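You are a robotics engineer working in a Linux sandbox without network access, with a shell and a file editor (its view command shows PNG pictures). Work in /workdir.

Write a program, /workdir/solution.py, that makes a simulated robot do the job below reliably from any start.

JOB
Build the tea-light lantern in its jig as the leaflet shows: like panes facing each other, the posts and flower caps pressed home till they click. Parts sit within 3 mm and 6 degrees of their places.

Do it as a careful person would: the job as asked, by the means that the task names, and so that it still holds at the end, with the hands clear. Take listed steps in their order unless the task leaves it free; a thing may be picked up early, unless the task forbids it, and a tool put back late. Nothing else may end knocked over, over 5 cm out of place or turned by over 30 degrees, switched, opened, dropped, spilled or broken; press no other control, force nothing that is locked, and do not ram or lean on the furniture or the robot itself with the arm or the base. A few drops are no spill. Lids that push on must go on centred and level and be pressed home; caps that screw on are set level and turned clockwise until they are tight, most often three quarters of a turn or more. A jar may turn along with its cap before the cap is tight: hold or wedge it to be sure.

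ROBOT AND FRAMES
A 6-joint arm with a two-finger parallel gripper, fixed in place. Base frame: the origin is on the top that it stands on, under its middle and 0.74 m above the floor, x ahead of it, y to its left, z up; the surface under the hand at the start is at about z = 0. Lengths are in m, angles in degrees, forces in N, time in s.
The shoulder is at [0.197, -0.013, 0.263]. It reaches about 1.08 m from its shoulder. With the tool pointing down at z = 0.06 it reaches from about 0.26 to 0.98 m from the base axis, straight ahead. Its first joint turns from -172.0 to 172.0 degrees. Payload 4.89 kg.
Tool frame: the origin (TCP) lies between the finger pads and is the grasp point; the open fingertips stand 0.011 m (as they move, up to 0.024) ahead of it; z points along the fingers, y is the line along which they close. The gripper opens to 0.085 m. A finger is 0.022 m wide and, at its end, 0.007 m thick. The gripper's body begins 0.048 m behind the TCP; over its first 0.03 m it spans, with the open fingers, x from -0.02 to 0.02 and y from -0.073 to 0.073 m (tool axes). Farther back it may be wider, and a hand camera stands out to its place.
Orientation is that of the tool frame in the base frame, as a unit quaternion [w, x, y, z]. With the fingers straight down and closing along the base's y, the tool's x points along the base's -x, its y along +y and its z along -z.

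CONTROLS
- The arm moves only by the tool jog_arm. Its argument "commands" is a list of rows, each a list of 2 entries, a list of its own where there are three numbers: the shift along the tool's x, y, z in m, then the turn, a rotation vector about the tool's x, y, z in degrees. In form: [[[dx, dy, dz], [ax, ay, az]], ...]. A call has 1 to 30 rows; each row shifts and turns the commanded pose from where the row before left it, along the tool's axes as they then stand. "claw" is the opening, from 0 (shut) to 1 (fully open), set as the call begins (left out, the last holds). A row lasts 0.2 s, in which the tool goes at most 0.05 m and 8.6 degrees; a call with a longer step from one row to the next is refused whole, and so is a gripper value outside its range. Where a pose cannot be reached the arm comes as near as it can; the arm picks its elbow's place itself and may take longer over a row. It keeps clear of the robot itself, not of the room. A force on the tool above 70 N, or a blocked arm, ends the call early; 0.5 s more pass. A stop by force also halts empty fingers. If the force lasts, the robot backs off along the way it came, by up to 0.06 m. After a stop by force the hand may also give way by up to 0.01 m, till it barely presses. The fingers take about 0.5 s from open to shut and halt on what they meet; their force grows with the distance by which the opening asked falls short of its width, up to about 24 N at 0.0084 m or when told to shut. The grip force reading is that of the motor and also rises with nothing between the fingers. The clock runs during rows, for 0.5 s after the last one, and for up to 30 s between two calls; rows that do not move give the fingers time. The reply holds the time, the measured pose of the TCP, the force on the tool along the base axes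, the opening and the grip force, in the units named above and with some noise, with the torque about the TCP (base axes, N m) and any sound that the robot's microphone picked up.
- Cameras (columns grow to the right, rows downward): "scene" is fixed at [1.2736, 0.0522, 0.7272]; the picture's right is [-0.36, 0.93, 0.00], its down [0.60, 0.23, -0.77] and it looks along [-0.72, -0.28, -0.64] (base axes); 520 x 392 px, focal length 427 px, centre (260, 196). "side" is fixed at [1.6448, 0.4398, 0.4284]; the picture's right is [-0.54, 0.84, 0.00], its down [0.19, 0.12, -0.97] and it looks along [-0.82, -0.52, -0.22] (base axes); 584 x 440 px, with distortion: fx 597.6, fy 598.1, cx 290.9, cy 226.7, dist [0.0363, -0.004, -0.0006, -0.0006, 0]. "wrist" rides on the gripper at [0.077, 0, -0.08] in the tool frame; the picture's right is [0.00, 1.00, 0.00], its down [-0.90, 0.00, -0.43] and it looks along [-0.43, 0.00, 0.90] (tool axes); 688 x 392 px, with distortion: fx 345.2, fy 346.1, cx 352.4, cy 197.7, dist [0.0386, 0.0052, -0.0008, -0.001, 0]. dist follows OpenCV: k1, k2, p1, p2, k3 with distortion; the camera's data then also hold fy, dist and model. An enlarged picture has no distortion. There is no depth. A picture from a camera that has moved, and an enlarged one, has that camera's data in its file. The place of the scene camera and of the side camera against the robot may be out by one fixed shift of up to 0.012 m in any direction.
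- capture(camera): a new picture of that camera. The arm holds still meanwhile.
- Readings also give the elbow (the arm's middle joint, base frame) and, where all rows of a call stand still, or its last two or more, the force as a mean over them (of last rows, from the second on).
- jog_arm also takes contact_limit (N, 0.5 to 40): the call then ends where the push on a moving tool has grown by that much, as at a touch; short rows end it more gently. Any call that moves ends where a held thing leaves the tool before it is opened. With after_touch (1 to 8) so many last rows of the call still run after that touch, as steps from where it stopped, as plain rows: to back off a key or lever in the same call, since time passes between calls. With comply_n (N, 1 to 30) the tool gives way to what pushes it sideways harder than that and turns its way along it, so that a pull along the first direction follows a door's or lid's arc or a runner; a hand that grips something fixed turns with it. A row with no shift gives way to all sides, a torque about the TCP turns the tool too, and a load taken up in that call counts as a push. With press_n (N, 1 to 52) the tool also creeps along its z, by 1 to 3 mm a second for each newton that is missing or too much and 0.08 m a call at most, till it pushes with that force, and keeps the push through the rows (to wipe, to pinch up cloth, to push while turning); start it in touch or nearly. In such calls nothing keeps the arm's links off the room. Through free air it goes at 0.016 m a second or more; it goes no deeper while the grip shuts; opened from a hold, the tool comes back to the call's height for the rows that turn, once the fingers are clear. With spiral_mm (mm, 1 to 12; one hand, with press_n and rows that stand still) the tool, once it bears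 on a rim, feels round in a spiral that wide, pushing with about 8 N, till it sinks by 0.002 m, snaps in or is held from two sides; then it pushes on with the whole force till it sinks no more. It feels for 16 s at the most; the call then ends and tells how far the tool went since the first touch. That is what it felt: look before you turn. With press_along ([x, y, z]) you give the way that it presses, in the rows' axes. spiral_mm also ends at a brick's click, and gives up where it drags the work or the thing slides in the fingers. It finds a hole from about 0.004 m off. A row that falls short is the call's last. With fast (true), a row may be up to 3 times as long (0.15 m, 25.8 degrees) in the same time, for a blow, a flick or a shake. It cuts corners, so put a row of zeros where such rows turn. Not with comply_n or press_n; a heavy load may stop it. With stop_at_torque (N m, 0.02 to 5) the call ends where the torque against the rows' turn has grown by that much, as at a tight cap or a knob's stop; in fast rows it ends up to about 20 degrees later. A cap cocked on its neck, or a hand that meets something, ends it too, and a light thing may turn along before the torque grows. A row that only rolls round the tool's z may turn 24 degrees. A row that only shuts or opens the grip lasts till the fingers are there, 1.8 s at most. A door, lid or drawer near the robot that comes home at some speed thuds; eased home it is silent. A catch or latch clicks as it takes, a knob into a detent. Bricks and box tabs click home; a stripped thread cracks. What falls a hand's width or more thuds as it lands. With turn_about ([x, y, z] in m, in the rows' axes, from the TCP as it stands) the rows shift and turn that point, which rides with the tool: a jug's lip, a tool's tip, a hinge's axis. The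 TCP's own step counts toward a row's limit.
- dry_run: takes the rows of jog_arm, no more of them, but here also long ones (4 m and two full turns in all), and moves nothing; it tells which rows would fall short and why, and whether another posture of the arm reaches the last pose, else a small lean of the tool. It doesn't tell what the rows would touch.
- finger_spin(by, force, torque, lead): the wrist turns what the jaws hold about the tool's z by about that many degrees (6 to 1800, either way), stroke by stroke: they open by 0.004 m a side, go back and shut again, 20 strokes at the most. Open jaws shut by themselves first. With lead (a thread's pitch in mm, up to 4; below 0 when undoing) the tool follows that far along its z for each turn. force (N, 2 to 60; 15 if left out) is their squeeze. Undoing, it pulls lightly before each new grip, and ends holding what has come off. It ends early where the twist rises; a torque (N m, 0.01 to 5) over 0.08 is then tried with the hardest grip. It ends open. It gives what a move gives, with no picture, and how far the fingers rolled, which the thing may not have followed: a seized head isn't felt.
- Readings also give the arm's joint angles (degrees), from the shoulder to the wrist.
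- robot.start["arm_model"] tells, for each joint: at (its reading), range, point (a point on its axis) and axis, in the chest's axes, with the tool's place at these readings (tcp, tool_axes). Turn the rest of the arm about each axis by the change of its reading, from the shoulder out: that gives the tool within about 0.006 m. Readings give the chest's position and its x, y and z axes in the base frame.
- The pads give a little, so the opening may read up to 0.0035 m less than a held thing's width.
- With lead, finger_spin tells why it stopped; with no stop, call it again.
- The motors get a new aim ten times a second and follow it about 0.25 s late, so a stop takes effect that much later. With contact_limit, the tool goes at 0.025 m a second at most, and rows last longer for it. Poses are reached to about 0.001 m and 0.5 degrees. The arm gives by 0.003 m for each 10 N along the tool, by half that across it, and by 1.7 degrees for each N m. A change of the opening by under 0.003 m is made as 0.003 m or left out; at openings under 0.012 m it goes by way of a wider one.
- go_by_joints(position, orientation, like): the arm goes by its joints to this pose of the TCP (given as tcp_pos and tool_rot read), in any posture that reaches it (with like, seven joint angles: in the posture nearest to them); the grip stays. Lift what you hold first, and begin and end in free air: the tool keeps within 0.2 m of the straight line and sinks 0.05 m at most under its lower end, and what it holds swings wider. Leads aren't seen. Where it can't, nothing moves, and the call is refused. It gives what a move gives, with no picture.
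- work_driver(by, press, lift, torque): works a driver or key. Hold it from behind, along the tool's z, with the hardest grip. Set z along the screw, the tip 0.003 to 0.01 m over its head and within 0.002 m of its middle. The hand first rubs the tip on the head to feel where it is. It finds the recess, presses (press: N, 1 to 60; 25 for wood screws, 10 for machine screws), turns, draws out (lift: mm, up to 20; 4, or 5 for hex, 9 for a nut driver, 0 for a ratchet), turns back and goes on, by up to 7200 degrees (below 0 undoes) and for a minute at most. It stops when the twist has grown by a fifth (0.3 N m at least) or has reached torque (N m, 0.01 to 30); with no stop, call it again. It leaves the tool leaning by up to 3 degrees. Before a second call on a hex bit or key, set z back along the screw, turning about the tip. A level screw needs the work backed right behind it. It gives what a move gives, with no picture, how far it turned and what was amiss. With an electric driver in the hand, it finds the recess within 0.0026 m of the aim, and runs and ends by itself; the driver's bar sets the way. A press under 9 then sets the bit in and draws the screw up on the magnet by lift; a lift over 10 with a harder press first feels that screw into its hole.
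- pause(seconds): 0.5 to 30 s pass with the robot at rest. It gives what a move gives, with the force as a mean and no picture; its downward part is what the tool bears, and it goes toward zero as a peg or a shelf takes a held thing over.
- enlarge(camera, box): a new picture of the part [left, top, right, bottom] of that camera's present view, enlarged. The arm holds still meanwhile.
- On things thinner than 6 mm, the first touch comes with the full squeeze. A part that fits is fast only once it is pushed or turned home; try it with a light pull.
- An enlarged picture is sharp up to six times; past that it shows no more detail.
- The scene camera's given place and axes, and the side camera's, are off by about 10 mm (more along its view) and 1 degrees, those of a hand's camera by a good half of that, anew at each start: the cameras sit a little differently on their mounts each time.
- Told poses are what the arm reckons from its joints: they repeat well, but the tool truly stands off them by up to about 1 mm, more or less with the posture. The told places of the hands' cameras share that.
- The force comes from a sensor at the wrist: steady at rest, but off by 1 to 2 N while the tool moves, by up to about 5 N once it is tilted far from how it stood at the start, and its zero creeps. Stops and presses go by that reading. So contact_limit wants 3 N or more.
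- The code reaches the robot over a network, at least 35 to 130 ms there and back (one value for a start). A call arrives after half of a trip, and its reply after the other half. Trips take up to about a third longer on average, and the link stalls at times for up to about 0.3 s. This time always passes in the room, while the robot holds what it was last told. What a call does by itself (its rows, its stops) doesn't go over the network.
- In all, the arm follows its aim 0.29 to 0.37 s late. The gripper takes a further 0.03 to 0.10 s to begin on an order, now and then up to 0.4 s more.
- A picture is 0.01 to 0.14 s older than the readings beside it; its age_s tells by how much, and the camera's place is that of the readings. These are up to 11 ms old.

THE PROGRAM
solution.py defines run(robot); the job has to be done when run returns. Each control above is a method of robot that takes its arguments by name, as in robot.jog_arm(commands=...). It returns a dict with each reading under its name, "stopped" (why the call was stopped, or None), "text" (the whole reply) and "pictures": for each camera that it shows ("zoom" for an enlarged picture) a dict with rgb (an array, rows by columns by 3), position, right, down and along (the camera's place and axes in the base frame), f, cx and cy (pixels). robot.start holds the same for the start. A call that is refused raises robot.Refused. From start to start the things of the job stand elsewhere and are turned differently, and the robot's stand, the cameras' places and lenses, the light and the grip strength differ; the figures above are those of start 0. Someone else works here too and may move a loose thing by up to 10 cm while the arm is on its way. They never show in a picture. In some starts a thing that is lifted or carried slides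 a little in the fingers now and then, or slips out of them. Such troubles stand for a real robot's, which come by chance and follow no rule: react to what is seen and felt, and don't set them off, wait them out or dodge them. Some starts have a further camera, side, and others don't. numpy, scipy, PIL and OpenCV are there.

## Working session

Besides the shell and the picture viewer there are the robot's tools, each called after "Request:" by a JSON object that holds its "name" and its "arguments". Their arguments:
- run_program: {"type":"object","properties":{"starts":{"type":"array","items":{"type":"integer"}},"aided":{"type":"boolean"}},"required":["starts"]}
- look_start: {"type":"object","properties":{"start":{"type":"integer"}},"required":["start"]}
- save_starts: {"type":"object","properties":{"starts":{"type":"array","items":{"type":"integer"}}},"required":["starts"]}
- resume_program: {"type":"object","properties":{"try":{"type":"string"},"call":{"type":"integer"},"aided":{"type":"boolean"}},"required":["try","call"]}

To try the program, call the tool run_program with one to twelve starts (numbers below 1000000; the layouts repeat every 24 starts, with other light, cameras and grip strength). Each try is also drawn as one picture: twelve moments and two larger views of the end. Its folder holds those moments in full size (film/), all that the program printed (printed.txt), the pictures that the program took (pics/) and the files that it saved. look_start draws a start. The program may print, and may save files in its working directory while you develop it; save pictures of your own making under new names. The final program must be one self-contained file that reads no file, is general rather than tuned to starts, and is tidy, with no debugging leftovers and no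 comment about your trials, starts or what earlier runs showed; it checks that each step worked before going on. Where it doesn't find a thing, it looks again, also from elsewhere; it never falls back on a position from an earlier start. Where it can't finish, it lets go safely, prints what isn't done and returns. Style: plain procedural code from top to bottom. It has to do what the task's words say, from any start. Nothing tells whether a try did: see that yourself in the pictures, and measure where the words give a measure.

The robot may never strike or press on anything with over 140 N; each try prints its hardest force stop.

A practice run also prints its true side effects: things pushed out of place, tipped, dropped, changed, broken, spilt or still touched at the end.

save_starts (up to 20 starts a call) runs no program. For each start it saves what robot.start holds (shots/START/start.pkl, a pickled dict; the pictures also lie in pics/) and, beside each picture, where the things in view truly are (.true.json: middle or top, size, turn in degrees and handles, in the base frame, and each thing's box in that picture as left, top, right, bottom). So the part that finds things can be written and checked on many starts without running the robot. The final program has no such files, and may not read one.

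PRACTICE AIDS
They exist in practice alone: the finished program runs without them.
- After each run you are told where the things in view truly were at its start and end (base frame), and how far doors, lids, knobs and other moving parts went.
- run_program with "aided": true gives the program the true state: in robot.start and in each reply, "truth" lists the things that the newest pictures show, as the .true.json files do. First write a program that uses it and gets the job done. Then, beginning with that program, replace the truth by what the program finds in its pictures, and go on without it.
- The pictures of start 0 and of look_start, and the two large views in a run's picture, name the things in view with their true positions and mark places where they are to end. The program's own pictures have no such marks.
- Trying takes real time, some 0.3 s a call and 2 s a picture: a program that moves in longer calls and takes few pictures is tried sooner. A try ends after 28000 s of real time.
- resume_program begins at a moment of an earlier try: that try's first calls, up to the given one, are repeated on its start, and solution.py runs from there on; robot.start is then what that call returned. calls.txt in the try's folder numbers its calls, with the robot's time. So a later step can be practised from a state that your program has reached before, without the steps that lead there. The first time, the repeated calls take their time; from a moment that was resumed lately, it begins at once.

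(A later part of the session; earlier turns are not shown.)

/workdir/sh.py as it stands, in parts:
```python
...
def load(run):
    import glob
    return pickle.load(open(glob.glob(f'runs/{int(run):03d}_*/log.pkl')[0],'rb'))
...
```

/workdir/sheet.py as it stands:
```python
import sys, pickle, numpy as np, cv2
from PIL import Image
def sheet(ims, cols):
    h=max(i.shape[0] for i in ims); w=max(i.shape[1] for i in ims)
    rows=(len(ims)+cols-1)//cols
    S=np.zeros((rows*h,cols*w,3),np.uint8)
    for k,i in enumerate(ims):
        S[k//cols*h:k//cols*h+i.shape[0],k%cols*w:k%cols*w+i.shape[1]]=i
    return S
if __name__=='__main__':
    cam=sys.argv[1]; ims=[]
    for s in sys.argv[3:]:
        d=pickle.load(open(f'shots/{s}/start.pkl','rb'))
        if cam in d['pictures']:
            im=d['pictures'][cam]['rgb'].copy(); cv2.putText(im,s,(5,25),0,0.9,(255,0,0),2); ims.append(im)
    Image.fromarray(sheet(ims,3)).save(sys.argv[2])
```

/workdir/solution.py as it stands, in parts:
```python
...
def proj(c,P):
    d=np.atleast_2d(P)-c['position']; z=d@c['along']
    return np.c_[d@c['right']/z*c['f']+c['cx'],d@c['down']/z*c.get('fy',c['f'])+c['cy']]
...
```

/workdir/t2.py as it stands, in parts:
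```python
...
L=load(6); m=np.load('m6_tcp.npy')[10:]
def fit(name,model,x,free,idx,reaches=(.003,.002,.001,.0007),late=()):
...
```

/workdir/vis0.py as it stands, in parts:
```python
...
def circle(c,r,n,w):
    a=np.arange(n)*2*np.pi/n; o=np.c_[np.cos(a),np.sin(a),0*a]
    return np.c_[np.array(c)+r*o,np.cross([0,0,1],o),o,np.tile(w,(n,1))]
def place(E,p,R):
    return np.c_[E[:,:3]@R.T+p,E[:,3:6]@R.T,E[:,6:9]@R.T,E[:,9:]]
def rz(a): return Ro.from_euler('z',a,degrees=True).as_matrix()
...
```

```bash
cd /workdir; grep -v -E "^(elbow|chest|joints allow|joint angles|moment)" runs/007*/printed.txt | cut -c1-200; python3 - <<'E'
import t2
from t2 import *
t2.L=load(7)
for i in range(12):
    fit(t2.L[i]['tag'],lambda x:place(np.vstack([circle([0,0,0],x[4],40,[.5,.5,-1]),circle([0,0,0],x[5],40,[-.5,-.5,0])]),x[:3],rz(x[3])),[.639,-.122,.011,0,.0225,.0205],[0,1],[i],late=[4,5])
E
```

```text
moved 5.1 [0.6388, -0.1222, 0.0936] [-0.002, 0.0, 1.0, 0.0] [0.1, -0.3, 0.0] [-25.0, 30.6, 0.0, 107.7, 138.2, 90.1, -24.9]
[ 0.5626 -0.1224  0.1729] [ 0.4289  0.     -0.9034] [1.e-04 1.e+00 1.e-04] 0.041
pause 6.3 [0.6388, -0.1225, 0.0937] [0.0, 0.0, 1.0, 0.0] [-0.1, 0.2, 0.0] [-25.0, 30.5, 0.0, 107.8, 138.4, 90.0, -25.0]
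[ 0.5625 -0.1227  0.1728] [ 4.309e-01  8.000e-04 -9.023e-01] [2.e-04 1.e+00 1.e-03] 0.026
pause 8.0 [0.6388, -0.1225, 0.0937] [0.0, 0.0, 1.0, 0.0] [-0.4, -0.2, 0.1] [-25.0, 30.5, 0.0, 107.8, 138.4, 90.0, -25.0]
[ 0.5625 -0.1227  0.1728] [ 4.308e-01  8.000e-04 -9.024e-01] [2.e-04 1.e+00 1.e-03] 0.052
moved 13.1 [0.6377, -0.1215, 0.0923] [0.004, 0.708, -0.706, -0.002] [-0.1, 0.1, 0.4] [-24.8, 30.7, 0.0, 107.8, 138.2, 90.4, -115.1]
[ 0.6393 -0.1985  0.1716] [-0.0077  0.4274 -0.904 ] [-1.     -0.0043  0.0065] 0.056
pause 14.3 [0.6376, -0.1218, 0.0924] [0.003, 0.708, -0.706, -0.001] [-0.1, 0.1, 0.2] [-24.9, 30.6, 0.0, 107.9, 138.3, 90.3, -115.1]
[ 0.639  -0.199   0.1717] [-0.0064  0.428  -0.9038] [-1.     -0.0043  0.0051] 0.04
pause 16.0 [0.6376, -0.1218, 0.0923] [0.003, 0.708, -0.706, -0.001] [-0.2, -0.1, 0.2] [-24.9, 30.6, 0.0, 107.9, 138.3, 90.3, -115.1]
[ 0.639  -0.199   0.1717] [-0.0064  0.428  -0.9038] [-1.     -0.0043  0.0051] 0.032
moved 23.1 [0.6394, -0.1209, 0.0943] [-0.002, 0.707, 0.707, 0.0] [-0.5, -0.6, -0.1] [-24.9, 30.6, 0.0, 107.6, 138.0, 89.9, 65.1]
[ 0.6401 -0.0442  0.1732] [-0.0014 -0.427  -0.9043] [ 1.0e+00 -7.0e-04 -1.3e-03] 0.037
pause 24.2 [0.6394, -0.1211, 0.0944] [-0.001, 0.707, 0.707, 0.001] [-0.3, -0.7, 0.2] [-25.0, 30.5, 0.0, 107.7, 138.2, 89.8, 65.1]
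[ 0.6399 -0.0447  0.1736] [ 5.000e-04 -4.266e-01 -9.044e-01] [ 1.e+00 -4.e-04  7.e-04] 0.055
pause 25.9 [0.6393, -0.1211, 0.0943] [-0.001, 0.707, 0.707, 0.001] [-0.4, -0.6, 0.1] [-25.0, 30.5, 0.0, 107.7, 138.2, 89.8, 65.1]
[ 0.6399 -0.0447  0.1736] [ 4.000e-04 -4.266e-01 -9.044e-01] [ 1.e+00 -4.e-04  7.e-04] 0.048
moved 30.6 [0.6396, -0.1215, 0.0938] [0.001, 0.996, 0.089, -0.001] [-0.3, 0.4, 0.5] [-24.9, 30.6, 0.0, 107.7, 138.3, 90.1, 144.9]
[ 0.7157 -0.1079  0.1727] [-0.4232 -0.077  -0.9028] [ 1.777e-01 -9.841e-01  7.000e-04] 0.054
pause 31.8 [0.6395, -0.1216, 0.0937] [0.0, 0.996, 0.089, 0.0] [-0.5, 0.0, 0.7] [-24.9, 30.6, 0.0, 107.8, 138.5, 90.0, 144.9]
[ 0.7156 -0.1081  0.1729] [-0.422  -0.0765 -0.9033] [ 1.773e-01 -9.842e-01  6.000e-04] 0.048
pause 33.5 [0.6395, -0.1216, 0.0937] [0.0, 0.996, 0.089, 0.0] [-0.8, 0.3, 0.4] [-24.9, 30.6, 0.0, 107.8, 138.5, 90.0, 144.9]
[ 0.7156 -0.1081  0.1729] [-0.422  -0.0764 -0.9033] [ 1.773e-01 -9.842e-01  6.000e-04] 0.03
at 39.5 [0.5999, -0.2, 0.1996] [-0.004, 0.002, 1.0, -0.001] [0.3, 0.0, -0.3] [-33.7, 19.1, 0.0, 105.5, 124.2, 90.3, -33.4]
zero 40.5 [0.5999, -0.2, 0.1995] [-0.004, 0.003, 1.0, -0.001] [0.7, 0.1, -0.1] [-33.7, 19.1, 0.0, 105.5, 124.2, 90.3, -33.4]
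zero 41.5 [0.5999, -0.2, 0.1996] [-0.004, 0.003, 1.0, -0.001] [0.4, 0.0, 0.0] [-33.7, 19.1, 0.0, 105.5, 124.2, 90.3, -33.4]
zero 42.5 [0.5999, -0.2, 0.1996] [-0.004, 0.003, 1.0, -0.001] [0.4, 0.0, -0.1] [-33.7, 19.1, 0.0, 105.5, 124.2, 90.3, -33.4]
zero 43.5 [0.5999, -0.2, 0.1996] [-0.004, 0.003, 1.0, -0.001] [0.3, -0.2, -0.1] [-33.7, 19.1, 0.0, 105.5, 124.2, 90.3, -33.4]
zero 44.5 [0.5999, -0.2, 0.1996] [-0.004, 0.003, 1.0, -0.001] [0.6, 0.0, -0.4] [-33.7, 19.1, 0.0, 105.5, 124.2, 90.3, -33.4]
zero 45.5 [0.5999, -0.2, 0.1996] [-0.004, 0.003, 1.0, -0.001] [0.0, -0.2, -0.3] [-33.7, 19.1, 0.0, 105.5, 124.2, 90.3, -33.4]
back 47.6 [0.5998, -0.1994, 0.1997] [-0.004, 0.002, 1.0, 0.0] [-0.4, -0.1, 0.4] [-33.6, 19.0, 0.0, 105.5, 124.2, 90.3, -33.5]
back 49.8 [0.5993, -0.1995, 0.1996] [-0.004, 0.001, 1.0, 0.0] [-0.1, 0.6, 0.1] [-33.7, 19.0, 0.0, 105.6, 124.2, 90.3, -33.6]
back 51.9 [0.5998, -0.2001, 0.1992] [-0.004, 0.001, 1.0, 0.0] [0.1, -0.2, 0.0] [-33.7, 19.1, 0.0, 105.5, 124.2, 90.3, -33.6]
back 54.1 [0.5998, -0.1996, 0.1992] [-0.005, 0.001, 1.0, 0.0] [-0.1, -0.6, -0.3] [-33.6, 19.1, 0.0, 105.5, 124.2, 90.3, -33.5]
back 56.3 [0.5997, -0.1997, 0.1997] [-0.004, 0.0, 1.0, 0.0] [0.0, 0.0, 0.2] [-33.7, 19.0, 0.0, 105.5, 124.1, 90.3, -33.7]
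back 58.4 [0.5999, -0.2, 0.1996] [-0.005, 0.001, 1.0, 0.0] [-0.4, 0.1, 0.3] [-33.7, 19.1, 0.0, 105.4, 124.0, 90.3, -33.6]
small 59.4 [0.5998, -0.2, 0.1996] [-0.003, 0.001, 1.0, 0.0] [-0.1, 0.0, -0.3] [-33.7, 19.1, 0.0, 105.5, 124.2, 90.3, -33.6]
small 60.4 [0.5998, -0.2, 0.1996] [-0.003, 0.001, 1.0, 0.0] [-0.1, 0.1, -0.2] [-33.7, 19.1, 0.0, 105.5, 124.2, 90.3, -33.6]
small 61.4 [0.5998, -0.2, 0.1996] [-0.003, 0.001, 1.0, 0.0] [0.2, 0.0, 0.1] [-33.7, 19.1, 0.0, 105.5, 124.2, 90.3, -33.6]
small 62.4 [0.5998, -0.2, 0.1996] [-0.003, 0.001, 1.0, 0.0] [-0.3, 0.1, -0.3] [-33.7, 19.1, 0.0, 105.5, 124.2, 90.3, -33.6]
small 63.4 [0.5994, -0.1996, 0.1993] [-0.004, 0.001, 1.0, 0.0] [-0.6, 0.3, 0.1] [-33.7, 19.0, 0.0, 105.6, 124.3, 90.3, -33.6]
small 64.3 [0.599, -0.1996, 0.1993] [-0.003, 0.001, 1.0, 0.0] [-0.5, 0.1, 0.0] [-33.7, 19.0, 0.0, 105.7, 124.3, 90.3, -33.6]
small 65.3 [0.5989, -0.1996, 0.1993] [-0.003, 0.001, 1.0, 0.0] [-0.3, -0.1, 0.2] [-33.7, 19.0, 0.0, 105.7, 124.3, 90.3, -33.6]
small 66.3 [0.5989, -0.1996, 0.1993] [-0.003, 0.001, 1.0, 0.0] [-0.5, -0.2, 0.0] [-33.7, 19.0, 0.0, 105.7, 124.3, 90.3, -33.6]
0.7 0.06 0.2 67.5
0.5 0.042 0.2 68.8
0.3 0.0252 0.0 70.0
0.2 0.0172 0.1 71.5
0.1 0.008 0.1 73.2
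0.05 0.0044 0.1 74.7
0 0.0 20.4 76.0
STOP stopped in row 3: the force on the tool changed by as much as was asked; the commanded pose now lies on the row's line, as far along as the tool got
time_s: 80.1
tcp_pos: [0.7991, -0.0995, 0.0238]
tool_rot: [0.001, 0.001, 1.0, 0.0]
ft_force: [0.0, -0.3, 1.2]
gripper_width: 0.0
grip_force: 20.2
stopped in row 3: the force on the tool changed by as much as was asked; the commanded pose now lies on the row's line, as far along as the tool got
time_s: 81.2
tcp_pos: [0.7991, -0.0995, 0.0239]
tool_rot: [0.002, 0.001, 1.0, 0.0]
ft_force: [0.0, -0.2, 0.8]
mean force: [0.15, -0.17, 0.77]
gripper_width: 0.0
grip_force: 20.2
down 82.1 [0.7991, -0.0995, 0.0239] [0.002, 0.001, 1.0, 0.0] [-0.1, 0.1, 0.7] [-18.1, 52.4, 0.0, 78.5, 131.1, 89.9, -17.9]
down 83.1 [0.7991, -0.0995, 0.0238] [0.002, 0.001, 1.0, 0.0] [-0.2, -0.1, 2.5] [-18.1, 52.4, 0.0, 78.5, 131.0, 89.9, -17.9]
down 84.1 [0.7991, -0.0995, 0.0238] [0.001, 0.001, 1.0, 0.0] [-1.3, 0.1, 4.9] [-18.1, 52.4, 0.0, 78.5, 131.0, 89.9, -17.9]
STOP stopped in row 4: the force on the tool changed by as much as was asked; the commanded pose now lies on the row's line, as far along as the tool got
time_s: 87.3
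tcp_pos: [0.7999, -0.1004, 0.0108]
tool_rot: [0.001, -0.003, 1.0, 0.0]
ft_force: [-0.1, -0.3, 1.9]
gripper_width: 0.0852
grip_force: 0.5
stopped in row 4: the force on the tool changed by as much as was asked; the commanded pose now lies on the row's line, as far along as the tool got
STOP stopped in row 3: the force on the tool changed by as much as was asked; the commanded pose now lies on the row's line, as far along as the tool got
time_s: 90.8
tcp_pos: [0.8003, -0.0998, 0.0215]
tool_rot: [0.0, 0.002, 1.0, 0.0]
ft_force: [-0.5, -0.1, 1.0]
gripper_width: 0.0468
grip_force: 0.1
stopped in row 3: the force on the tool changed by as much as was asked; the commanded pose now lies on the row's line, as far along as the tool got
cup0a [ 638.42 -122.72   11.  ] 0.0 [22.51 20.71] 0.017 70
cup0b [ 638.42 -122.6    11.  ] 0.0 [22.5  20.69] 0.013 70
cup0c [ 638.43 -122.6    11.  ] 0.0 [22.5  20.69] 0.013 70
cup90a [ 638.66 -123.68   11.  ] 0.0 [21.59 21.56] 0.178 54
cup90b [ 638.74 -123.68   11.  ] 0.0 [21.7  21.52] 0.185 52
cup90c [ 638.48 -122.55   11.  ] 0.0 [22.67 20.63] 0.014 67
cup-90a [ 638.45 -122.8    11.  ] 0.0 [22.49 20.74] 0.007 67
cup-90b [ 638.46 -122.67   11.  ] 0.0 [22.48 20.73] 0.009 67
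cup-90c [ 638.37 -122.63   11.  ] 0.0 [22.47 20.72] 0.011 67
cup-170a [ 638.52 -122.5    11.  ] 0.0 [22.52 20.7 ] 0.014 68
cup-170b [ 638.51 -122.52   11.  ] 0.0 [22.5 20.7] 0.017 68
cup-170c [ 638.51 -122.52   11.  ] 0.0 [22.51 20.7 ] 0.014 68
```

```bash
mkdir -p /workdir/src; cd /workdir/src; cat > 10_base.py <<'E'
import cv2
import numpy as np
from scipy.ndimage import gaussian_filter1d
from scipy.optimize import least_squares
from scipy.spatial.transform import Rotation

UP = np.array([0.0, 0.0, 1.0])

# The arm: first joint's axis, shoulder height, link lengths and wrist offsets.
AXIS, SHOULDER_Z = np.array([0.06, 0.0, 0.0]), 0.263
UPPER_ARM, FOREARM, SIDE_OFFSET, WRIST_LINK, TOOL_LENGTH = 0.425, 0.392, 0.134, 0.100, 0.242

# The wrist camera's nominal place, and its right, down and along axes, in the tool frame.
LENS_AT = np.array([0.077, 0.0, -0.079])
LENS_AXES = Rotation.from_matrix(np.array([[0, 1, 0], [-0.9028, 0, -0.43], [-0.43, 0, 0.9028]]).T).as_matrix()

now = {}    # the robot, its last readings and the pose that it was last told to take
known = {}  # what has been found: the camera's mount and the poses of the things


# ---------------------------------------------------------------- poses (4 x 4 matrices)

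def pose(position=(0, 0, 0), turn=(0, 0, 0)):
    T = np.eye(4)
    T[:3, :3] = Rotation.from_rotvec(turn, degrees=True).as_matrix()
    T[:3, 3] = position
    return T


def flat(x, y, z=0.0, yaw=0.0):
    return pose((x, y, z), (0, 0, yaw))


def shifted(T, shift):
    return pose(shift) @ T


def raised(T, height):
    return shifted(T, height * UP)


def inverse(T):
    return np.linalg.inv(T)


def carry(T, points):
    return np.asarray(points, float) @ T[:3, :3].T + T[:3, 3]


def turn_of(T):
    return Rotation.from_matrix(T[:3, :3]).as_rotvec(degrees=True)


def yaw_of(T):
    return np.degrees(np.arctan2(T[1, 0], T[0, 0]))


def lean_of(T):
    return np.degrees(np.arccos(min(1.0, abs(T[2, 2]))))


def gap(A, B):
    return np.linalg.norm(A[:3, 3] - B[:3, 3])


def wrap(angle, period=360.0):
    return (angle + period / 2) % period - period / 2


def hand(position, heading, tilt=0.0):
    """Fingers down, the camera facing the heading, then the fingertips swung that way by tilt."""
    return flat(*position, heading) @ pose(turn=(0, 180 - tilt, 0))


# ---------------------------------------------------------------- the arm

def posture(T):
    """First joint, last joint, shoulder-to-wrist distance and wrist points for a tool pose."""
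    wrist = T[:3, 3] - TOOL_LENGTH * T[:3, 2]
    x, y, _ = wrist - AXIS
    swing = np.arctan2(y, x) - np.arcsin(min(1.0, SIDE_OFFSET / np.hypot(x, y)))
    out, left = np.array([np.cos(swing), np.sin(swing), 0]), np.array([-np.sin(swing), np.cos(swing), 0])
    link = np.cross(T[:3, 2], left)
    link /= np.linalg.norm(link)
    knuckle = wrist - WRIST_LINK * link
    ahead = (knuckle - AXIS) @ out
    stretch = np.hypot(ahead, knuckle[2] - SHOULDER_Z) * np.sign(ahead)
    roll = np.arctan2(np.cross(link, -T[:3, 0]) @ T[:3, 2], -link @ T[:3, 0])
    return np.degrees(swing), np.degrees(roll), stretch, [wrist, knuckle, knuckle - SIDE_OFFSET * left]


def reachable(T):
    _, roll, stretch, _ = posture(T)
    return 0.16 < stretch < 0.805 and abs(roll) < 168


def read(reply):
    w, x, y, z = reply["tool_rot"]
    now["at"] = pose(reply["tcp_pos"], Rotation.from_quat([x, y, z, w]).as_rotvec(degrees=True))
    now["reply"] = reply
    return reply


def follow(poses, rest=0, **options):
    """Take the tool through these poses, then stand still for some rows."""
    rows, last = [], now["aim"]
    for T in list(poses) + [None] * rest:
        step = np.eye(4) if T is None else inverse(last) @ T
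        rows.append([step[:3, 3].tolist(), turn_of(step).tolist()])
        last = last @ step
    for first in range(0, len(rows), 30):
        reply = read(now["robot"].jog_arm(commands=rows[first:first + 30], **options))
        if reply["stopped"]:
            break
    now["aim"] = last
    if reply["stopped"] or "press_n" in options or gap(last, now["at"]) > 0.004:
        now["aim"] = now["at"]
    return reply


def line(A, B, step=0.04):
    turn = turn_of(inverse(A) @ B)
    count = int(max(1, np.ceil(gap(A, B) / step), np.ceil(np.linalg.norm(turn) / 7)))
    return [shifted(A @ pose(turn=turn * k), (B - A)[:3, 3] * k) for k in np.arange(1, count + 1) / count]


def slide(T, step=0.04, **options):
    return follow(line(now["aim"], T, step), **options)


def arc(A, B):
    """A way round the base that keeps the last joint inside its range."""
    def terms(T):
        x, y, z = T[:3, 3] - AXIS
        heading = np.degrees(np.arctan2(-T[0, 1], T[1, 1]))
        swing, roll, _, _ = posture(T)
        rest = turn_of(inverse(hand((0, 0, 0), heading)) @ T)
        return np.array([np.arctan2(y, x), np.hypot(x, y), z, swing - roll + wrap(heading - swing + roll), *rest])

    def between(k):
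        bearing, radius, z, heading, *rest = a + (b - a) * k
        return hand(AXIS + [radius * np.cos(bearing), radius * np.sin(bearing), z], heading) @ pose(turn=rest)

    a, b = terms(A), terms(B)
    length = np.linalg.norm((b - a)[:3] * [max(a[1], b[1]), 1, 1])
    count = int(max(1, np.ceil(length / 0.04), np.ceil((abs(b[3] - a[3]) + np.linalg.norm((b - a)[4:])) / 8)))
    return [between(k) for k in np.arange(1, count + 1) / count]


def trim(T, point=(0, 0, 0), within=0.0003, tries=4):
    """Take out what the joints' friction leaves of a move, judged at a point in the tool frame."""
    for _ in range(tries):
        miss = carry(T, point) - carry(now["at"], point)
        twist = np.linalg.norm(turn_of(inverse(now["at"]) @ T))
        if np.hypot(*miss[:2]) < within and abs(miss[2]) < 2 * within and twist < 0.35:
            break
        now["aim"] = now["at"] if twist >= 0.35 else shifted(T, -miss)
        follow([T], rest=2)
    now["aim"] = T


def set_fingers(width):
    return follow([], rest=1, claw=float(np.clip(width / 0.0852, 0, 1)))


def fingertip(width):
    """How far the fingertips stand ahead of the TCP at an opening."""
    return np.interp(width, [0, 0.02, 0.032, 0.047, 0.06, 0.072, 0.085],
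                     [0.0238, 0.0237, 0.023, 0.0215, 0.019, 0.016, 0.011])

E
cat > 20_edges.py <<'E'

# ---------------------------------------------------------------- pictures

def view_of(picture, tool=None):
    """A picture with its camera's told pose; for the wrist camera, with the tool's pose too."""
    view = dict(picture, told=pose(picture["position"]))
    view["told"][:3, :3] = Rotation.from_matrix(np.c_[picture["right"], picture["down"], picture["along"]]).as_matrix()
    if tool is not None:
        view["tool"] = pose(tool[:3, 3])
        view["tool"][:3, :3] = view["told"][:3, :3] @ LENS_AXES.T
    return view


def lens(view, mount=None):
    """The pose of a view's camera; mount is how the wrist camera sits off its nominal place."""
    if "tool" not in view:
        return view["told"]
    T = pose(LENS_AT)
    T[:3, :3] = LENS_AXES
    return view["tool"] @ T @ (known["mount"] if mount is None else mount)


def project(view, points, camera=None):
    d = carry(inverse(lens(view) if camera is None else camera), points)
    depth = np.maximum(d[..., 2], 1e-3)
    x, y = d[..., 0] / depth, d[..., 1] / depth
    if "dist" in view:
        k1, k2, p1, p2, k3 = view["dist"]
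        r = np.minimum(x * x + y * y, 4.0)
        g = 1 + r * (k1 + r * (k2 + r * k3))
        x, y = x * g + 2 * p1 * x * y + p2 * (r + 2 * x * x), y * g + p1 * (r + 2 * y * y) + 2 * p2 * x * y
    return np.stack([view["f"] * x + view["cx"] - 0.5, view.get("fy", view["f"]) * y + view["cy"] - 0.5], -1)


def snap(around=None, margin=0.008):
    """A wrist picture, enlarged round these points if any are given."""
    robot = now["robot"]
    if around is not None:
        frame = dict(known["wrist"], tool=now["at"])
        pixels = project(frame, around)
        pad = margin * frame["f"] / np.linalg.norm(np.mean(around, 0) - lens(frame)[:3, 3])
        size = np.array(frame["rgb"].shape[1::-1], float)
        low, high = pixels.min(0) - pad, pixels.max(0) + pad
        half = size * np.clip(((high - low) / size).max(), 1 / 6, 1) / 2
        if half[0] < 0.45 * size[0]:
            middle = np.clip((low + high) / 2, half + 0.01, size - half - 0.01)
            reply = robot.enlarge(camera="wrist", box=[*(middle - half).tolist(), *(middle + half).tolist()])
            return view_of(reply["pictures"]["zoom"], now["at"])
    return view_of(robot.capture(camera="wrist")["pictures"]["wrist"], now["at"])


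def sample(image, pixels):
    return cv2.remap(image, pixels[..., 0].astype(np.float32), pixels[..., 1].astype(np.float32),
                     cv2.INTER_LINEAR, borderMode=cv2.BORDER_REPLICATE)


# ---------------------------------------------------------------- edge models
# A row of a model is a point on an edge, the edge's direction, the way out across it, the colour
# that falls off on the way out, and a direction that must face the camera (or zeros).

BRIGHT, WARM, YELLOW, PINK, BLUE = np.array([[0.4, 0.4, 0.2], [1.0, -0.6, -0.4], [0.4, 0.6, -0.7],
                                             [1.0, -1.0, 0.0], [-0.3, -0.7, 1.0]])
ALWAYS, SIDE_SEEN, SIDE_HIDDEN = 0, 1, -1


def edge(start, end, out, colour, count=8, when=ALWAYS):
    start, end, out = np.array([start, end, out], float)
    along = (end - start) / np.linalg.norm(end - start)
    points = start + np.outer((np.arange(count) + 0.5) / count, end - start)
    return np.c_[points, np.tile(np.r_[along, out, colour, when * out], (count, 1))]


def oblong(middle, half_x, half_y, colour, count=8, when=ALWAYS, part=0.8):
    rows = []
    for out in np.array([[1, 0, 0], [0, 1, 0], [-1, 0, 0], [0, -1, 0]]):
        centre = middle + out * [half_x, half_y, 0]
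        reach = np.cross(UP, out) * [half_x, half_y, 0] * part
        rows.append(edge(centre - reach, centre + reach, out, colour, count, when))
    return np.vstack(rows)


def circle(middle, radius, colour, count=32, when=ALWAYS):
    angle = (np.arange(count) + 0.5) * 2 * np.pi / count
    out = np.c_[np.cos(angle), np.sin(angle), 0 * angle]
    return np.c_[middle + radius * out, np.cross(UP, out), out, np.tile(colour, (count, 1)), when * out]


def find_edges(view, camera, T, model, reach):
    """Where the model's edges show within reach of their places: rows, pixels, normals, px per m."""
    points = carry(T, model[:, :3])
    sight = camera[:3, 3] - points
    pixels = project(view, points, camera)
    along = project(view, carry(T, model[:, :3] + 1e-4 * model[:, 3:6]), camera) - pixels
    along /= np.linalg.norm(along, axis=1, keepdims=True) + 1e-12
    across = along[:, ::-1] * [1, -1]
    outside = project(view, carry(T, model[:, :3] + 1e-4 * model[:, 6:9]), camera) - pixels
    across *= np.sign(np.sum(across * outside, 1, keepdims=True))
    scale = view["f"] / np.median(np.abs(sight @ camera[:3, 2]))
    width = np.clip(reach * scale, 2.0, 60.0)
    steps = np.arange(-width - 2, width + 2.01, 0.5)
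    image = view["rgb"].astype(np.float32)
    profile = np.mean([sample(image, pixels[:, None] + steps[:, None] * across[:, None] + k * along[:, None])
                       for k in range(-2, 3)], 0)
    slope = -2 * gaussian_filter1d(np.sum(profile * model[:, None, 9:12], 2), 2.0, axis=1, order=1)
    best = (slope * (1 - 0.4 * (steps / width) ** 2))[:, 4:-4].argmax(1) + 4
    for _ in range(2):
        before, peak, after = (slope[np.arange(len(model)), best + k] for k in (-1, 0, 1))
        best = np.clip(best + (after > peak) - (before > peak), 1, len(steps) - 2)
    before, peak, after = (slope[np.arange(len(model)), best + k] for k in (-1, 0, 1))
    offset = steps[best] + 0.25 * (before - after) / np.minimum(before - 2 * peak + after, -1e-6)
    facing = np.sum((model[:, 12:15] @ T[:3, :3].T) * sight, 1) >= 0
    inside = np.all((pixels > 3) & (pixels < np.array(image.shape[1::-1]) - 4), 1)
    rows = np.flatnonzero(facing & inside & (peak > 1.0) & (peak >= before) & (peak >= after))
    return rows, (pixels + offset[:, None] * across)[rows], across[rows], scale, int(np.sum(facing & inside))


def fit(views, model, T, free="xyc", reaches=(0.003, 0.0015, 0.0008), mount=None):
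    """Lay an edge model on the views. free names the shifts (xyz) and turns (abc) that may change,
    along the model's own axes; a mount, if given, is fitted too. Gives the pose, the share of the
    edges that lie where it puts them, and the mount."""
    axes = ["xyzabc".index(name) for name in free] + (list(range(6, 12)) if mount is not None else [])
    share = 0.0

    def varied(values):
        change = np.zeros(12)
        change[axes] = values
        return T @ pose(change[:3] / 1000, change[3:6]), \
            None if mount is None else mount @ pose(change[6:9] / 1000, change[9:])

    def misses(values):
        moved, remounted = varied(values)
        parts = [np.sum((project(view, carry(moved, model[rows, :3]), lens(view, remounted)) - pixels) * across, 1)
                 / scale * 1000 for view, (rows, pixels, across, scale, _) in zip(views, found)]
        return np.concatenate(parts + [0.02 * values])

    for reach in reaches:
        found = [find_edges(view, lens(view, mount), T, model, reach) for view in views]
        if sum(len(rows) for rows, *_ in found) < 8:
            return T, 0.0, mount
        result = least_squares(misses, np.zeros(len(axes)), loss="cauchy", f_scale=200 * reach)
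        T, mount = varied(result.x)
        limit = np.concatenate([np.full(len(rows), max(0.3, 700 / scale)) for rows, _, _, scale, _ in found])
        share = np.sum(np.abs(result.fun[:len(limit)]) < limit) / sum(count for *_, count in found)
    return T, share, mount

E
cat > 30_models.py <<'E'

# ---------------------------------------------------------------- the parts
# Each part's frame lies in the middle of its underside; a post's lies at its shoulder.

FOOT_TOP, PITCH = 0.027, 0.048
CORNERS = PITCH * np.array([[1, 1, 0], [-1, 1, 0], [-1, -1, 0], [1, -1, 0]])
CUP_HEIGHT, LIGHT_HEIGHT, POST_HEIGHT, PANE_HEIGHT, ROOF_HEIGHT, CAP_HEIGHT = 0.011, 0.016, 0.0975, 0.096, 0.021, 0.006

SOCKET_EDGES = np.vstack([oblong(corner, 0.0061, 0.0061, -BRIGHT, 5) for corner in CORNERS])
FOOT_EDGES = np.vstack([SOCKET_EDGES, circle(0.0042 * UP, 0.0229, -YELLOW), circle(0.0042 * UP, 0.0271, YELLOW)])
CUP_EDGES = np.vstack([circle(CUP_HEIGHT * UP, 0.0225, YELLOW, 48, SIDE_HIDDEN), circle(0 * UP, 0.0225, YELLOW, 48, SIDE_SEEN)])
LIGHT_EDGES = circle(0.015 * UP, 0.0184, PINK, 48)
POST_EDGES = np.vstack([oblong(corner * 0.0064 / PITCH + POST_HEIGHT * UP, 0.00255, 0.00255, BRIGHT, 4, part=0.7)
                        for corner in CORNERS])
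CAP_EDGES = circle(CAP_HEIGHT * UP, 0.0126, [0, -0.5, 1], 40)
E
cat > dev.py <<'E'

import pickle
LOG=[]
_snap=snap
def snap(around=None,margin=.008,tag=''):
    v=_snap(around,margin); LOG.append(dict(tag=tag,c=v,mount=known.get('mount'),r=dict(now['reply'],pictures=None))); return v
def save(): pickle.dump(LOG,open('log.pkl','wb'))
def truth(n):
    return [t for t in now['reply']['truth'] if t['name']==n]
def pr(t=''):
    r=now['reply']; extra={k:v for k,v in r.items() if k not in ('stopped','text','time_s','tcp_pos','tool_rot','ft_force','moment','gripper_width','grip_force','joint angles','elbow',"joints allow a turn about the tool's z of",'chest position','chest axes','truth','pictures')}
    print(t,r['time_s'],r['tcp_pos'],r['tool_rot'],'F',r['ft_force'],'w',r['gripper_width'],r['grip_force'],(r['stopped'] or '')[:60],extra)
def ps(T): return f"{(T[:3,3]*1000).round(2)} turn {turn_of(T).round(2)}"
def goto(T,z=.25,**kw):
    A=now['aim']; a=raised(A,max(0,z-A[2,3])); b=raised(T,max(0,z-T[2,3]))
    return follow(line(A,a)+arc(a,b)+line(b,T),rest=3,**kw)
def viewpose(t,D,h,tilt=0):
    T=hand((0,0,0),h,tilt); return shifted(T,np.array(t)-carry(T,LENS_AT+D*LENS_AXES[:,2]))
def begin(robot):
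    now['robot']=robot; read(robot.start); now['aim']=now['at']; known['mount']=np.eye(4)
    known['wrist']=robot.start['pictures'].get('wrist') or robot.capture(camera='wrist')['pictures']['wrist']
def scene(tag,P,half=.06,cam='scene'):
    robot=now['robot']
    if cam not in known: known[cam]=robot.capture(camera=cam)['pictures'][cam]
    v=view_of(known[cam]); u=project(v,np.array(P)); k=half*v['f']/np.linalg.norm(np.array(P)-v['position']); H,W=v['rgb'].shape[:2]
    z=view_of(robot.enlarge(camera=cam,box=np.clip([u[0]-k*1.33,u[1]-k,u[0]+k*1.33,u[1]+k],0,[W,H,W,H]).tolist())['pictures']['zoom'])
    LOG.append(dict(tag=tag,c=z,mount=None,r=dict(now['reply'],pictures=None))); return z
def calib(F):
    V=[]
    for h,o in [(0,(0,0,0)),(0,(0,.1,0)),(90,(0,0,0)),(-90,(0,0,0))]:
        goto(viewpose(F[:3,3]+o,.25,h),z=.15); V.append(snap(carry(F,CORNERS),.02,'cal'))
    F,s,m=fit(V,FOOT_EDGES,F,'xyc',(.008,.005,.003,.0015,.0008),np.eye(4)); known['mount']=m
    print('foot',ps(F),s,ps(m)); return F
E
cat > ../exp.py <<'E'
def run(robot):
    begin(robot)
    F=calib(flat(.55,-.285,FOOT_TOP,0)); known['foot']=F
    pickle.dump(known,open('known.pkl','wb'))
    for name,C,E,H,w,tip,z in [('cup',flat(.639,-.122),CUP_EDGES,CUP_HEIGHT,.045,.005,0),('light',flat(.542,-.1),LIGHT_EDGES,LIGHT_HEIGHT,.038,.0105,.002)]:
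        goto(viewpose(C[:3,3],.18,0),z=.12,claw=(w+.016)/.0852)
        v=snap(carry(C,E[:,:3]),tag=name); C,s,_=fit([v],E,C,'xy'); print(name,ps(C),s)
        G=hand(C[:3,3]+(tip+fingertip(w))*UP,0)
        slide(raised(G,.02),rest=2); slide(G,rest=2); pr('at'); trim(G); pr('trim')
        set_fingers(0); pr('grip'); held=inverse(now['at'])@C
        D=flat(*F[:2,3],FOOT_TOP+z); P=D@inverse(held); P=hand(P[:3,3],0)
        goto(raised(P,.012),z=.1); pr('over')
        v=snap(carry(now['at']@held,E[:,:3]),tag=name+' held'); C2,s,_=fit([v],E,now['at']@held,'xy'); print('held',ps(inverse(now['at']@held)@C2),s)
        trim(raised(P,.008)); pr('trim')
        slide(raised(P,-.003),step=.004,contact_limit=4); pr('down'); print((now['at']@held)[:3,3]-D[:3,3])
        scene(name,D[:3,3]+.01*UP,.04)
        set_fingers(w+.012); pr('open'); goto(viewpose(D[:3,3],.18,0),z=.1); v=snap(carry(D,E[:,:3]),tag=name+' set')
        print(truth('brass cup'),truth('pink tea light'))
    for k,(x,y) in enumerate([(.406,-.176),(.354,-.16)]):
        C=flat(x,y,.02,-17)
        goto(viewpose(C[:3,3]+.0975*UP,.17,-17),z=.2,claw=.4)
        v=snap(carry(C,POST_EDGES[:,:3]),tag='post'); C,s,_=fit([v],POST_EDGES,C,'xyc',(.002,.001,.0007)); print('post',ps(C),s)
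        G=hand(C[:3,3]+.085*UP,yaw_of(C))
        goto(raised(G,.05),z=.16); slide(G,rest=2); pr('at'); trim(G); pr('trim')
        set_fingers(0); pr('grip'); held=inverse(now['at'])@C
        slide(raised(G,.03),step=.01); pr('lift')
        D=F@pose(CORNERS[k]); P=D@inverse(held); 
        goto(raised(P,.03),z=.23); pr('over')
        snap(tag='post held'); snap(carry(now['at']@held,[[0,0,-.015],[0,0,.02]]),.012,tag='post held'); scene('post',D[:3,3]+.02*UP,.03);scene('post',D[:3,3]+.02*UP,.03,'side')
        trim(raised(P,.016),held[:3,3]); pr('trim'); print((now['at']@held)[:3,3]-D[:3,3])
        slide(raised(P,-.003),step=.004,contact_limit=4); pr('down'); print((now['at']@held)[:3,3]-D[:3,3])
        scene('post',D[:3,3]+.02*UP,.03)
        for f in (10,20,30):
            follow([],rest=5,press_n=f); pr(f'press {f}'); print((now['at']@held)[:3,3]-D[:3,3])
        print(now['reply']['text'])
        set_fingers(.035); pr('open'); slide(raised(now['aim'],.06)); scene('post',D[:3,3]+.02*UP,.03); print(truth('corner post'))
    save()
E
cd ..; cat > mk.sh <<'E'
cd /workdir; cat src/[0-9]*.py src/dev.py exp.py > solution.py; python3 -m py_compile solution.py
E
bash mk.sh
cat > sh.py <<'E'
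import sys,pickle,glob
from sheet import *
def load(run): return pickle.load(open(glob.glob(f'/workdir/runs/{int(run):03d}_*/log.pkl')[0],'rb'))
if __name__=='__main__':
    L=load(sys.argv[1]); ims=[]
    if len(sys.argv)==2: print([(i,e['tag']) for i,e in enumerate(L)]); sys.exit()
    for i in sys.argv[3:]:
        e=L[int(i)]; im=e['c']['rgb'].copy(); cv2.putText(im,f"{i} {e['tag']}",(5,20),0,0.6,(255,0,0),2); ims.append(im)
    S=sheet(ims,int(sys.argv[2]))
    if S.shape[1]>1400: S=cv2.resize(S,None,fx=1400/S.shape[1],fy=1400/S.shape[1],interpolation=cv2.INTER_AREA)
    Image.fromarray(S).save('/workdir/pics/a.png')
E
echo 'print("\n"*40+"."*2500)' > /dev/null
```

```text
(no output)
```

Request:
{"name": "run_program", "arguments": {"starts": [2], "aided": true}}

```text
start 2: the program crashed; ended at 34 s after 20 calls; force stops 0; side effects: none; picture: runs/008_start2/film.png
truly, at the start (base frame, m): brass cup middle [0.639, -0.122, 0.006], turned 7.0 degrees; pink tea light middle [0.542, -0.1, 0.008], turned -101.0 degrees; orange pane middle [0.394, -0.388, 0.054], turned -175.0 degrees; blue pane middle [0.279, -0.399, 0.054], turned -175.0 degrees; orange pane middle [0.284, -0.456, 0.054], turned -175.0 degrees; blue pane middle [0.399, -0.445, 0.054], turned -175.0 degrees; roof frame middle [0.715, -0.258, 0.011], turned -177.0 degrees; corner post middle [0.406, -0.176, 0.068], turned 163.0 degrees; corner post middle [0.354, -0.16, 0.068], turned 163.0 degrees; corner post middle [0.301, -0.144, 0.068], turned 163.0 degrees; corner post middle [0.249, -0.128, 0.068], turned 163.0 degrees; flower cap middle [0.924, -0.175, 0.026], turned 167.0 degrees; flower cap middle [0.912, -0.226, 0.026], turned -143.0 degrees; flower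 cap middle [0.9, -0.276, 0.026], turned -93.0 degrees; flower cap middle [0.889, -0.327, 0.026], turned -43.0 degrees; post stand middle [0.327, -0.152, 0.01], turned 163.0 degrees
truly, at the end (base frame, m): brass cup middle [0.633, -0.127, 0.006], turned 14.0 degrees; pink tea light middle [0.542, -0.1, 0.008], turned -101.0 degrees; orange pane middle [0.394, -0.388, 0.054], turned -175.0 degrees; blue pane middle [0.279, -0.399, 0.054], turned -175.0 degrees; orange pane middle [0.284, -0.456, 0.054], turned -175.0 degrees; blue pane middle [0.399, -0.445, 0.054], turned -175.0 degrees; roof frame middle [0.715, -0.258, 0.011], turned -177.0 degrees; corner post middle [0.406, -0.176, 0.068], turned 163.0 degrees; corner post middle [0.354, -0.16, 0.068], turned 163.0 degrees; corner post middle [0.301, -0.144, 0.068], turned 163.0 degrees; corner post middle [0.249, -0.128, 0.068], turned 163.0 degrees; flower cap middle [0.924, -0.175, 0.026], turned 167.0 degrees; flower cap middle [0.912, -0.226, 0.026], turned -143.0 degrees; flower cap middle [0.9, -0.276, 0.026], turned -93.0 degrees; flower cap middle [0.889, -0.327, 0.026], turned -43.0 degrees; lantern foot middle [0.55, -0.285, 0.02], turned 180.0 degrees
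foot [ 549.93 -284.89   27.  ] turn [ 0.    0.   -0.19] 0.9479166666666666 [-0.9   3.93 -6.39] turn [ 0.11 -0.09  0.42]
cup [ 639.78 -122.27    0.  ] turn [0. 0. 0.] 0.625
at 24.5 [0.6397, -0.1234, 0.0264] [0.0, 0.001, 1.0, -0.001] F [-0.1, 0.0, -0.1] w 0.0612 0.0  {'mean force': [-0.01, -0.04, -0.14]}
trim 30.1 [0.6392, -0.122, 0.0262] [0.0, 0.001, 1.0, -0.001] F [0.2, 0.1, 0.1] w 0.0612 0.1  {'mean force': [0.18, 0.1, 0.14]}
grip 31.9 [0.6392, -0.122, 0.0262] [0.0, 0.001, 1.0, -0.001] F [0.2, 0.3, 0.3] w 0.0444 24.3  {'mean force': [0.02, 0.21, 0.38]}
over 33.6 [0.5967, -0.2136, 0.0992] [0.002, 0.0, 1.0, 0.003] F [-0.3, -0.1, 0.0] w 0.0 18.0 stopped in row 5: the held thing left the tool; the commande {'stopped in row 5': 'the held thing left the tool; the commanded pose is now the measured one'}
held [-0.69  1.41 -0.  ] turn [-0. -0.  0.] 0.10416666666666667
Traceback (most recent call last):
  File "solution.py", line 377, in run
    trim(raised(P,.008)); pr('trim')
    ~~~~^^^^^^^^^^^^^^^^
  File "solution.py", line 158, in trim
    follow([T], rest=2)
    ~~~~~~^^^^^^^^^^^^^
  File "solution.py", line 112, in follow
    reply = read(now["robot"].jog_arm(commands=rows[first:first + 30], **options))
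                 ~~~~~~~~~~~~~~~~~~~~^^^^^^^^^^^^^^^^^^^^^^^^^^^^^^^^^^^^^^^^^^^^
Refused: row 1 steps farther than a row can; nothing moved
```

```bash
cd /workdir; R=$(ls -d runs/* | tail -1); echo $R; grep -v -E "^(elbow|chest|joints allow|joint angles|moment)" $R/printed.txt | cut -c1-330; python3 sh.py ${R:5:3}
```

```text
runs/008_start2
foot [ 549.93 -284.89   27.  ] turn [ 0.    0.   -0.19] 0.9479166666666666 [-0.9   3.93 -6.39] turn [ 0.11 -0.09  0.42]
cup [ 639.78 -122.27    0.  ] turn [0. 0. 0.] 0.625
at 24.5 [0.6397, -0.1234, 0.0264] [0.0, 0.001, 1.0, -0.001] F [-0.1, 0.0, -0.1] w 0.0612 0.0  {'mean force': [-0.01, -0.04, -0.14]}
trim 30.1 [0.6392, -0.122, 0.0262] [0.0, 0.001, 1.0, -0.001] F [0.2, 0.1, 0.1] w 0.0612 0.1  {'mean force': [0.18, 0.1, 0.14]}
grip 31.9 [0.6392, -0.122, 0.0262] [0.0, 0.001, 1.0, -0.001] F [0.2, 0.3, 0.3] w 0.0444 24.3  {'mean force': [0.02, 0.21, 0.38]}
over 33.6 [0.5967, -0.2136, 0.0992] [0.002, 0.0, 1.0, 0.003] F [-0.3, -0.1, 0.0] w 0.0 18.0 stopped in row 5: the held thing left the tool; the commande {'stopped in row 5': 'the held thing left the tool; the commanded pose is now the measured one'}
held [-0.69  1.41 -0.  ] turn [-0. -0.  0.] 0.10416666666666667
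Traceback (most recent call last):
  File "solution.py", line 377, in run
    trim(raised(P,.008)); pr('trim')
    ~~~~^^^^^^^^^^^^^^^^
  File "solution.py", line 158, in trim
    follow([T], rest=2)
    ~~~~~~^^^^^^^^^^^^^
  File "solution.py", line 112, in follow
    reply = read(now["robot"].jog_arm(commands=rows[first:first + 30], **options))
                 ~~~~~~~~~~~~~~~~~~~~^^^^^^^^^^^^^^^^^^^^^^^^^^^^^^^^^^^^^^^^^^^^
Refused: row 1 steps farther than a row can; nothing movedTraceback (most recent call last):
  File "/workdir/sh.py", line 5, in <module>
    L=load(sys.argv[1]); ims=[]
  File "/workdir/sh.py", line 3, in load
    def load(run): return pickle.load(open(glob.glob(f'/workdir/runs/{int(run):03d}_*/log.pkl')[0],'rb'))
                                           ~~~~~~~~~~~~~~~~~~~~~~~~~~~~~~~~~~~~~~~~~~~~~~~~~~~~^^^
IndexError: list index out of range
```

```bash
cd /workdir; ls runs/008_start2/pics runs/008_start2/film; cat runs/008_start2/calls.txt | tr '\n' ';'; python3 -c "
from sheet import *
import glob
f=sorted(glob.glob('runs/008_start2/pics/*.png'))[3:]
ims=[np.array(Image.open(x).convert('RGB')) for x in f]
Image.fromarray(cv2.resize(sheet(ims,3),None,fx=.66,fy=.66,interpolation=cv2.INTER_AREA)).save('pics/a.png')
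"
```

```text
runs/008_start2/film:
00_0s.png
01_6s.png
02_6s.png
03_17s.png
04_17s.png
05_23s.png
06_23s.png
07_29s.png
08_29s.png
09_34s.png
10_34s.png
11_34s.png

runs/008_start2/pics:
000_scene.json
000_scene.png
000_side.json
000_side.png
000_wrist.json
000_wrist.png
002_zoom.json
002_zoom.png
005_zoom.json
005_zoom.png
007_zoom.json
007_zoom.png
010_zoom.json
010_zoom.png
012_zoom.json
012_zoom.png
023_zoom.json
023_zoom.png
1 3.8 s jog_arm;2 3.9 s enlarge;3 6.2 s jog_arm;4 6.3 s enlarge;5 10.6 s jog_arm;6 10.6 s enlarge;7 17.0 s jog_arm;8 17.1 s enlarge;9 21.6 s jog_arm;10 21.7 s enlarge;11 23.1 s jog_arm;12 24.5 s jog_arm;13 25.9 s jog_arm;14 27.3 s jog_arm;15 28.7 s jog_arm;16 30.1 s jog_arm;17 31.9 s jog_arm;18 33.6 s jog_arm;19 33.7 s enlarge;
```

View /workdir/pics/a.png

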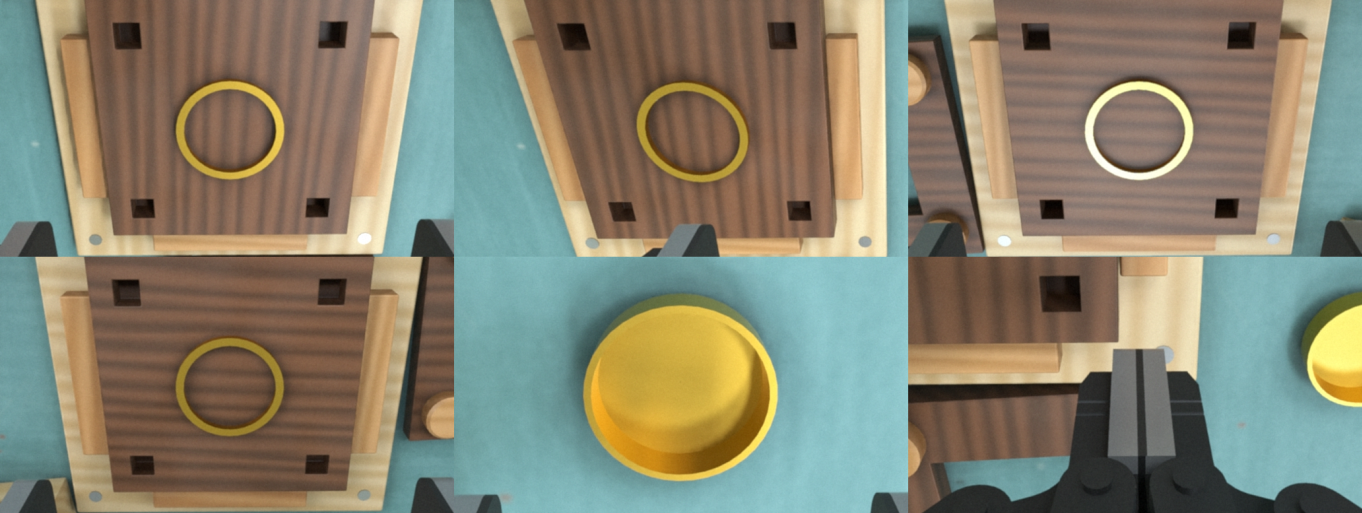

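```bash
cd /workdir; python3 - <<'E'
import re
s=open('src/30_models.py').read()
s=re.sub(r'CUP_EDGES = .*\n','CUP_EDGES = np.vstack([circle(CUP_HEIGHT * UP, 0.0225, YELLOW, 48), circle(CUP_HEIGHT * UP, 0.0207, -BRIGHT, 32)])\n',s)
open('src/30_models.py','w').write(s)
E
cat >> src/dev.py <<'E'
def run(robot):
    try: main(robot)
    finally: save(); print('.'*1600)
E
cat > exp.py <<'E'
def main(robot):
    begin(robot)
    F=calib(flat(.55,-.285,FOOT_TOP,0)); known['foot']=F
    pickle.dump(known,open('known.pkl','wb'))
    for name,E,H,w,tips in [('brass cup',CUP_EDGES,CUP_HEIGHT,.045,[.005,.002,.005,.006,.007,.008]),('pink tea light',LIGHT_EDGES,LIGHT_HEIGHT,.038,[.008,.0105,.012,.013])]:
      for tip in tips:
        C=flat(*truth(name)[0]['centre'][:2])
        goto(viewpose(C[:3,3],.18,0),z=.06,claw=(w+.016)/.0852)
        v=snap(carry(C,E[:,:3]),tag=name); C,s,_=fit([v],E,C,'xy',(.002,.001,.0007)); print(name,tip,ps(C),s)
        G=hand(C[:3,3]+(tip+fingertip(w))*UP,0)
        slide(raised(G,.02)); slide(G,rest=2); pr('at')
        set_fingers(0); pr('grip'); held=inverse(now['at'])@C
        slide(raised(G,.07),rest=2); pr('lift'); print(truth(name))
        scene(name,carry(now['at']@held,[0,0,.005]),.04)
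        slide(shifted(G,[.03,0,.07]),rest=2); pr('carry'); snap(carry(now['at']@held,E[:,:3]),tag=name+' held'); 
        slide(raised(G,.02)); 
        if now['reply']['gripper_width']>.02: slide(G,rest=1); pr('down')
        set_fingers(w+.016); slide(raised(G,.05))
E
bash mk.sh; cat > last.sh <<'E'
cd /workdir; R=$(ls -d runs/* | tail -1); echo $R; grep -v -E "^(elbow|chest|joints allow|joint angles|moment|\.\.\.\.)" $R/printed.txt | cut -c1-${1:-260}; python3 sh.py ${R:5:3}
E
sed -i "s/print('.'\*1600)/pass/" src/dev.py; bash mk.sh
```

```text
(no output)
```

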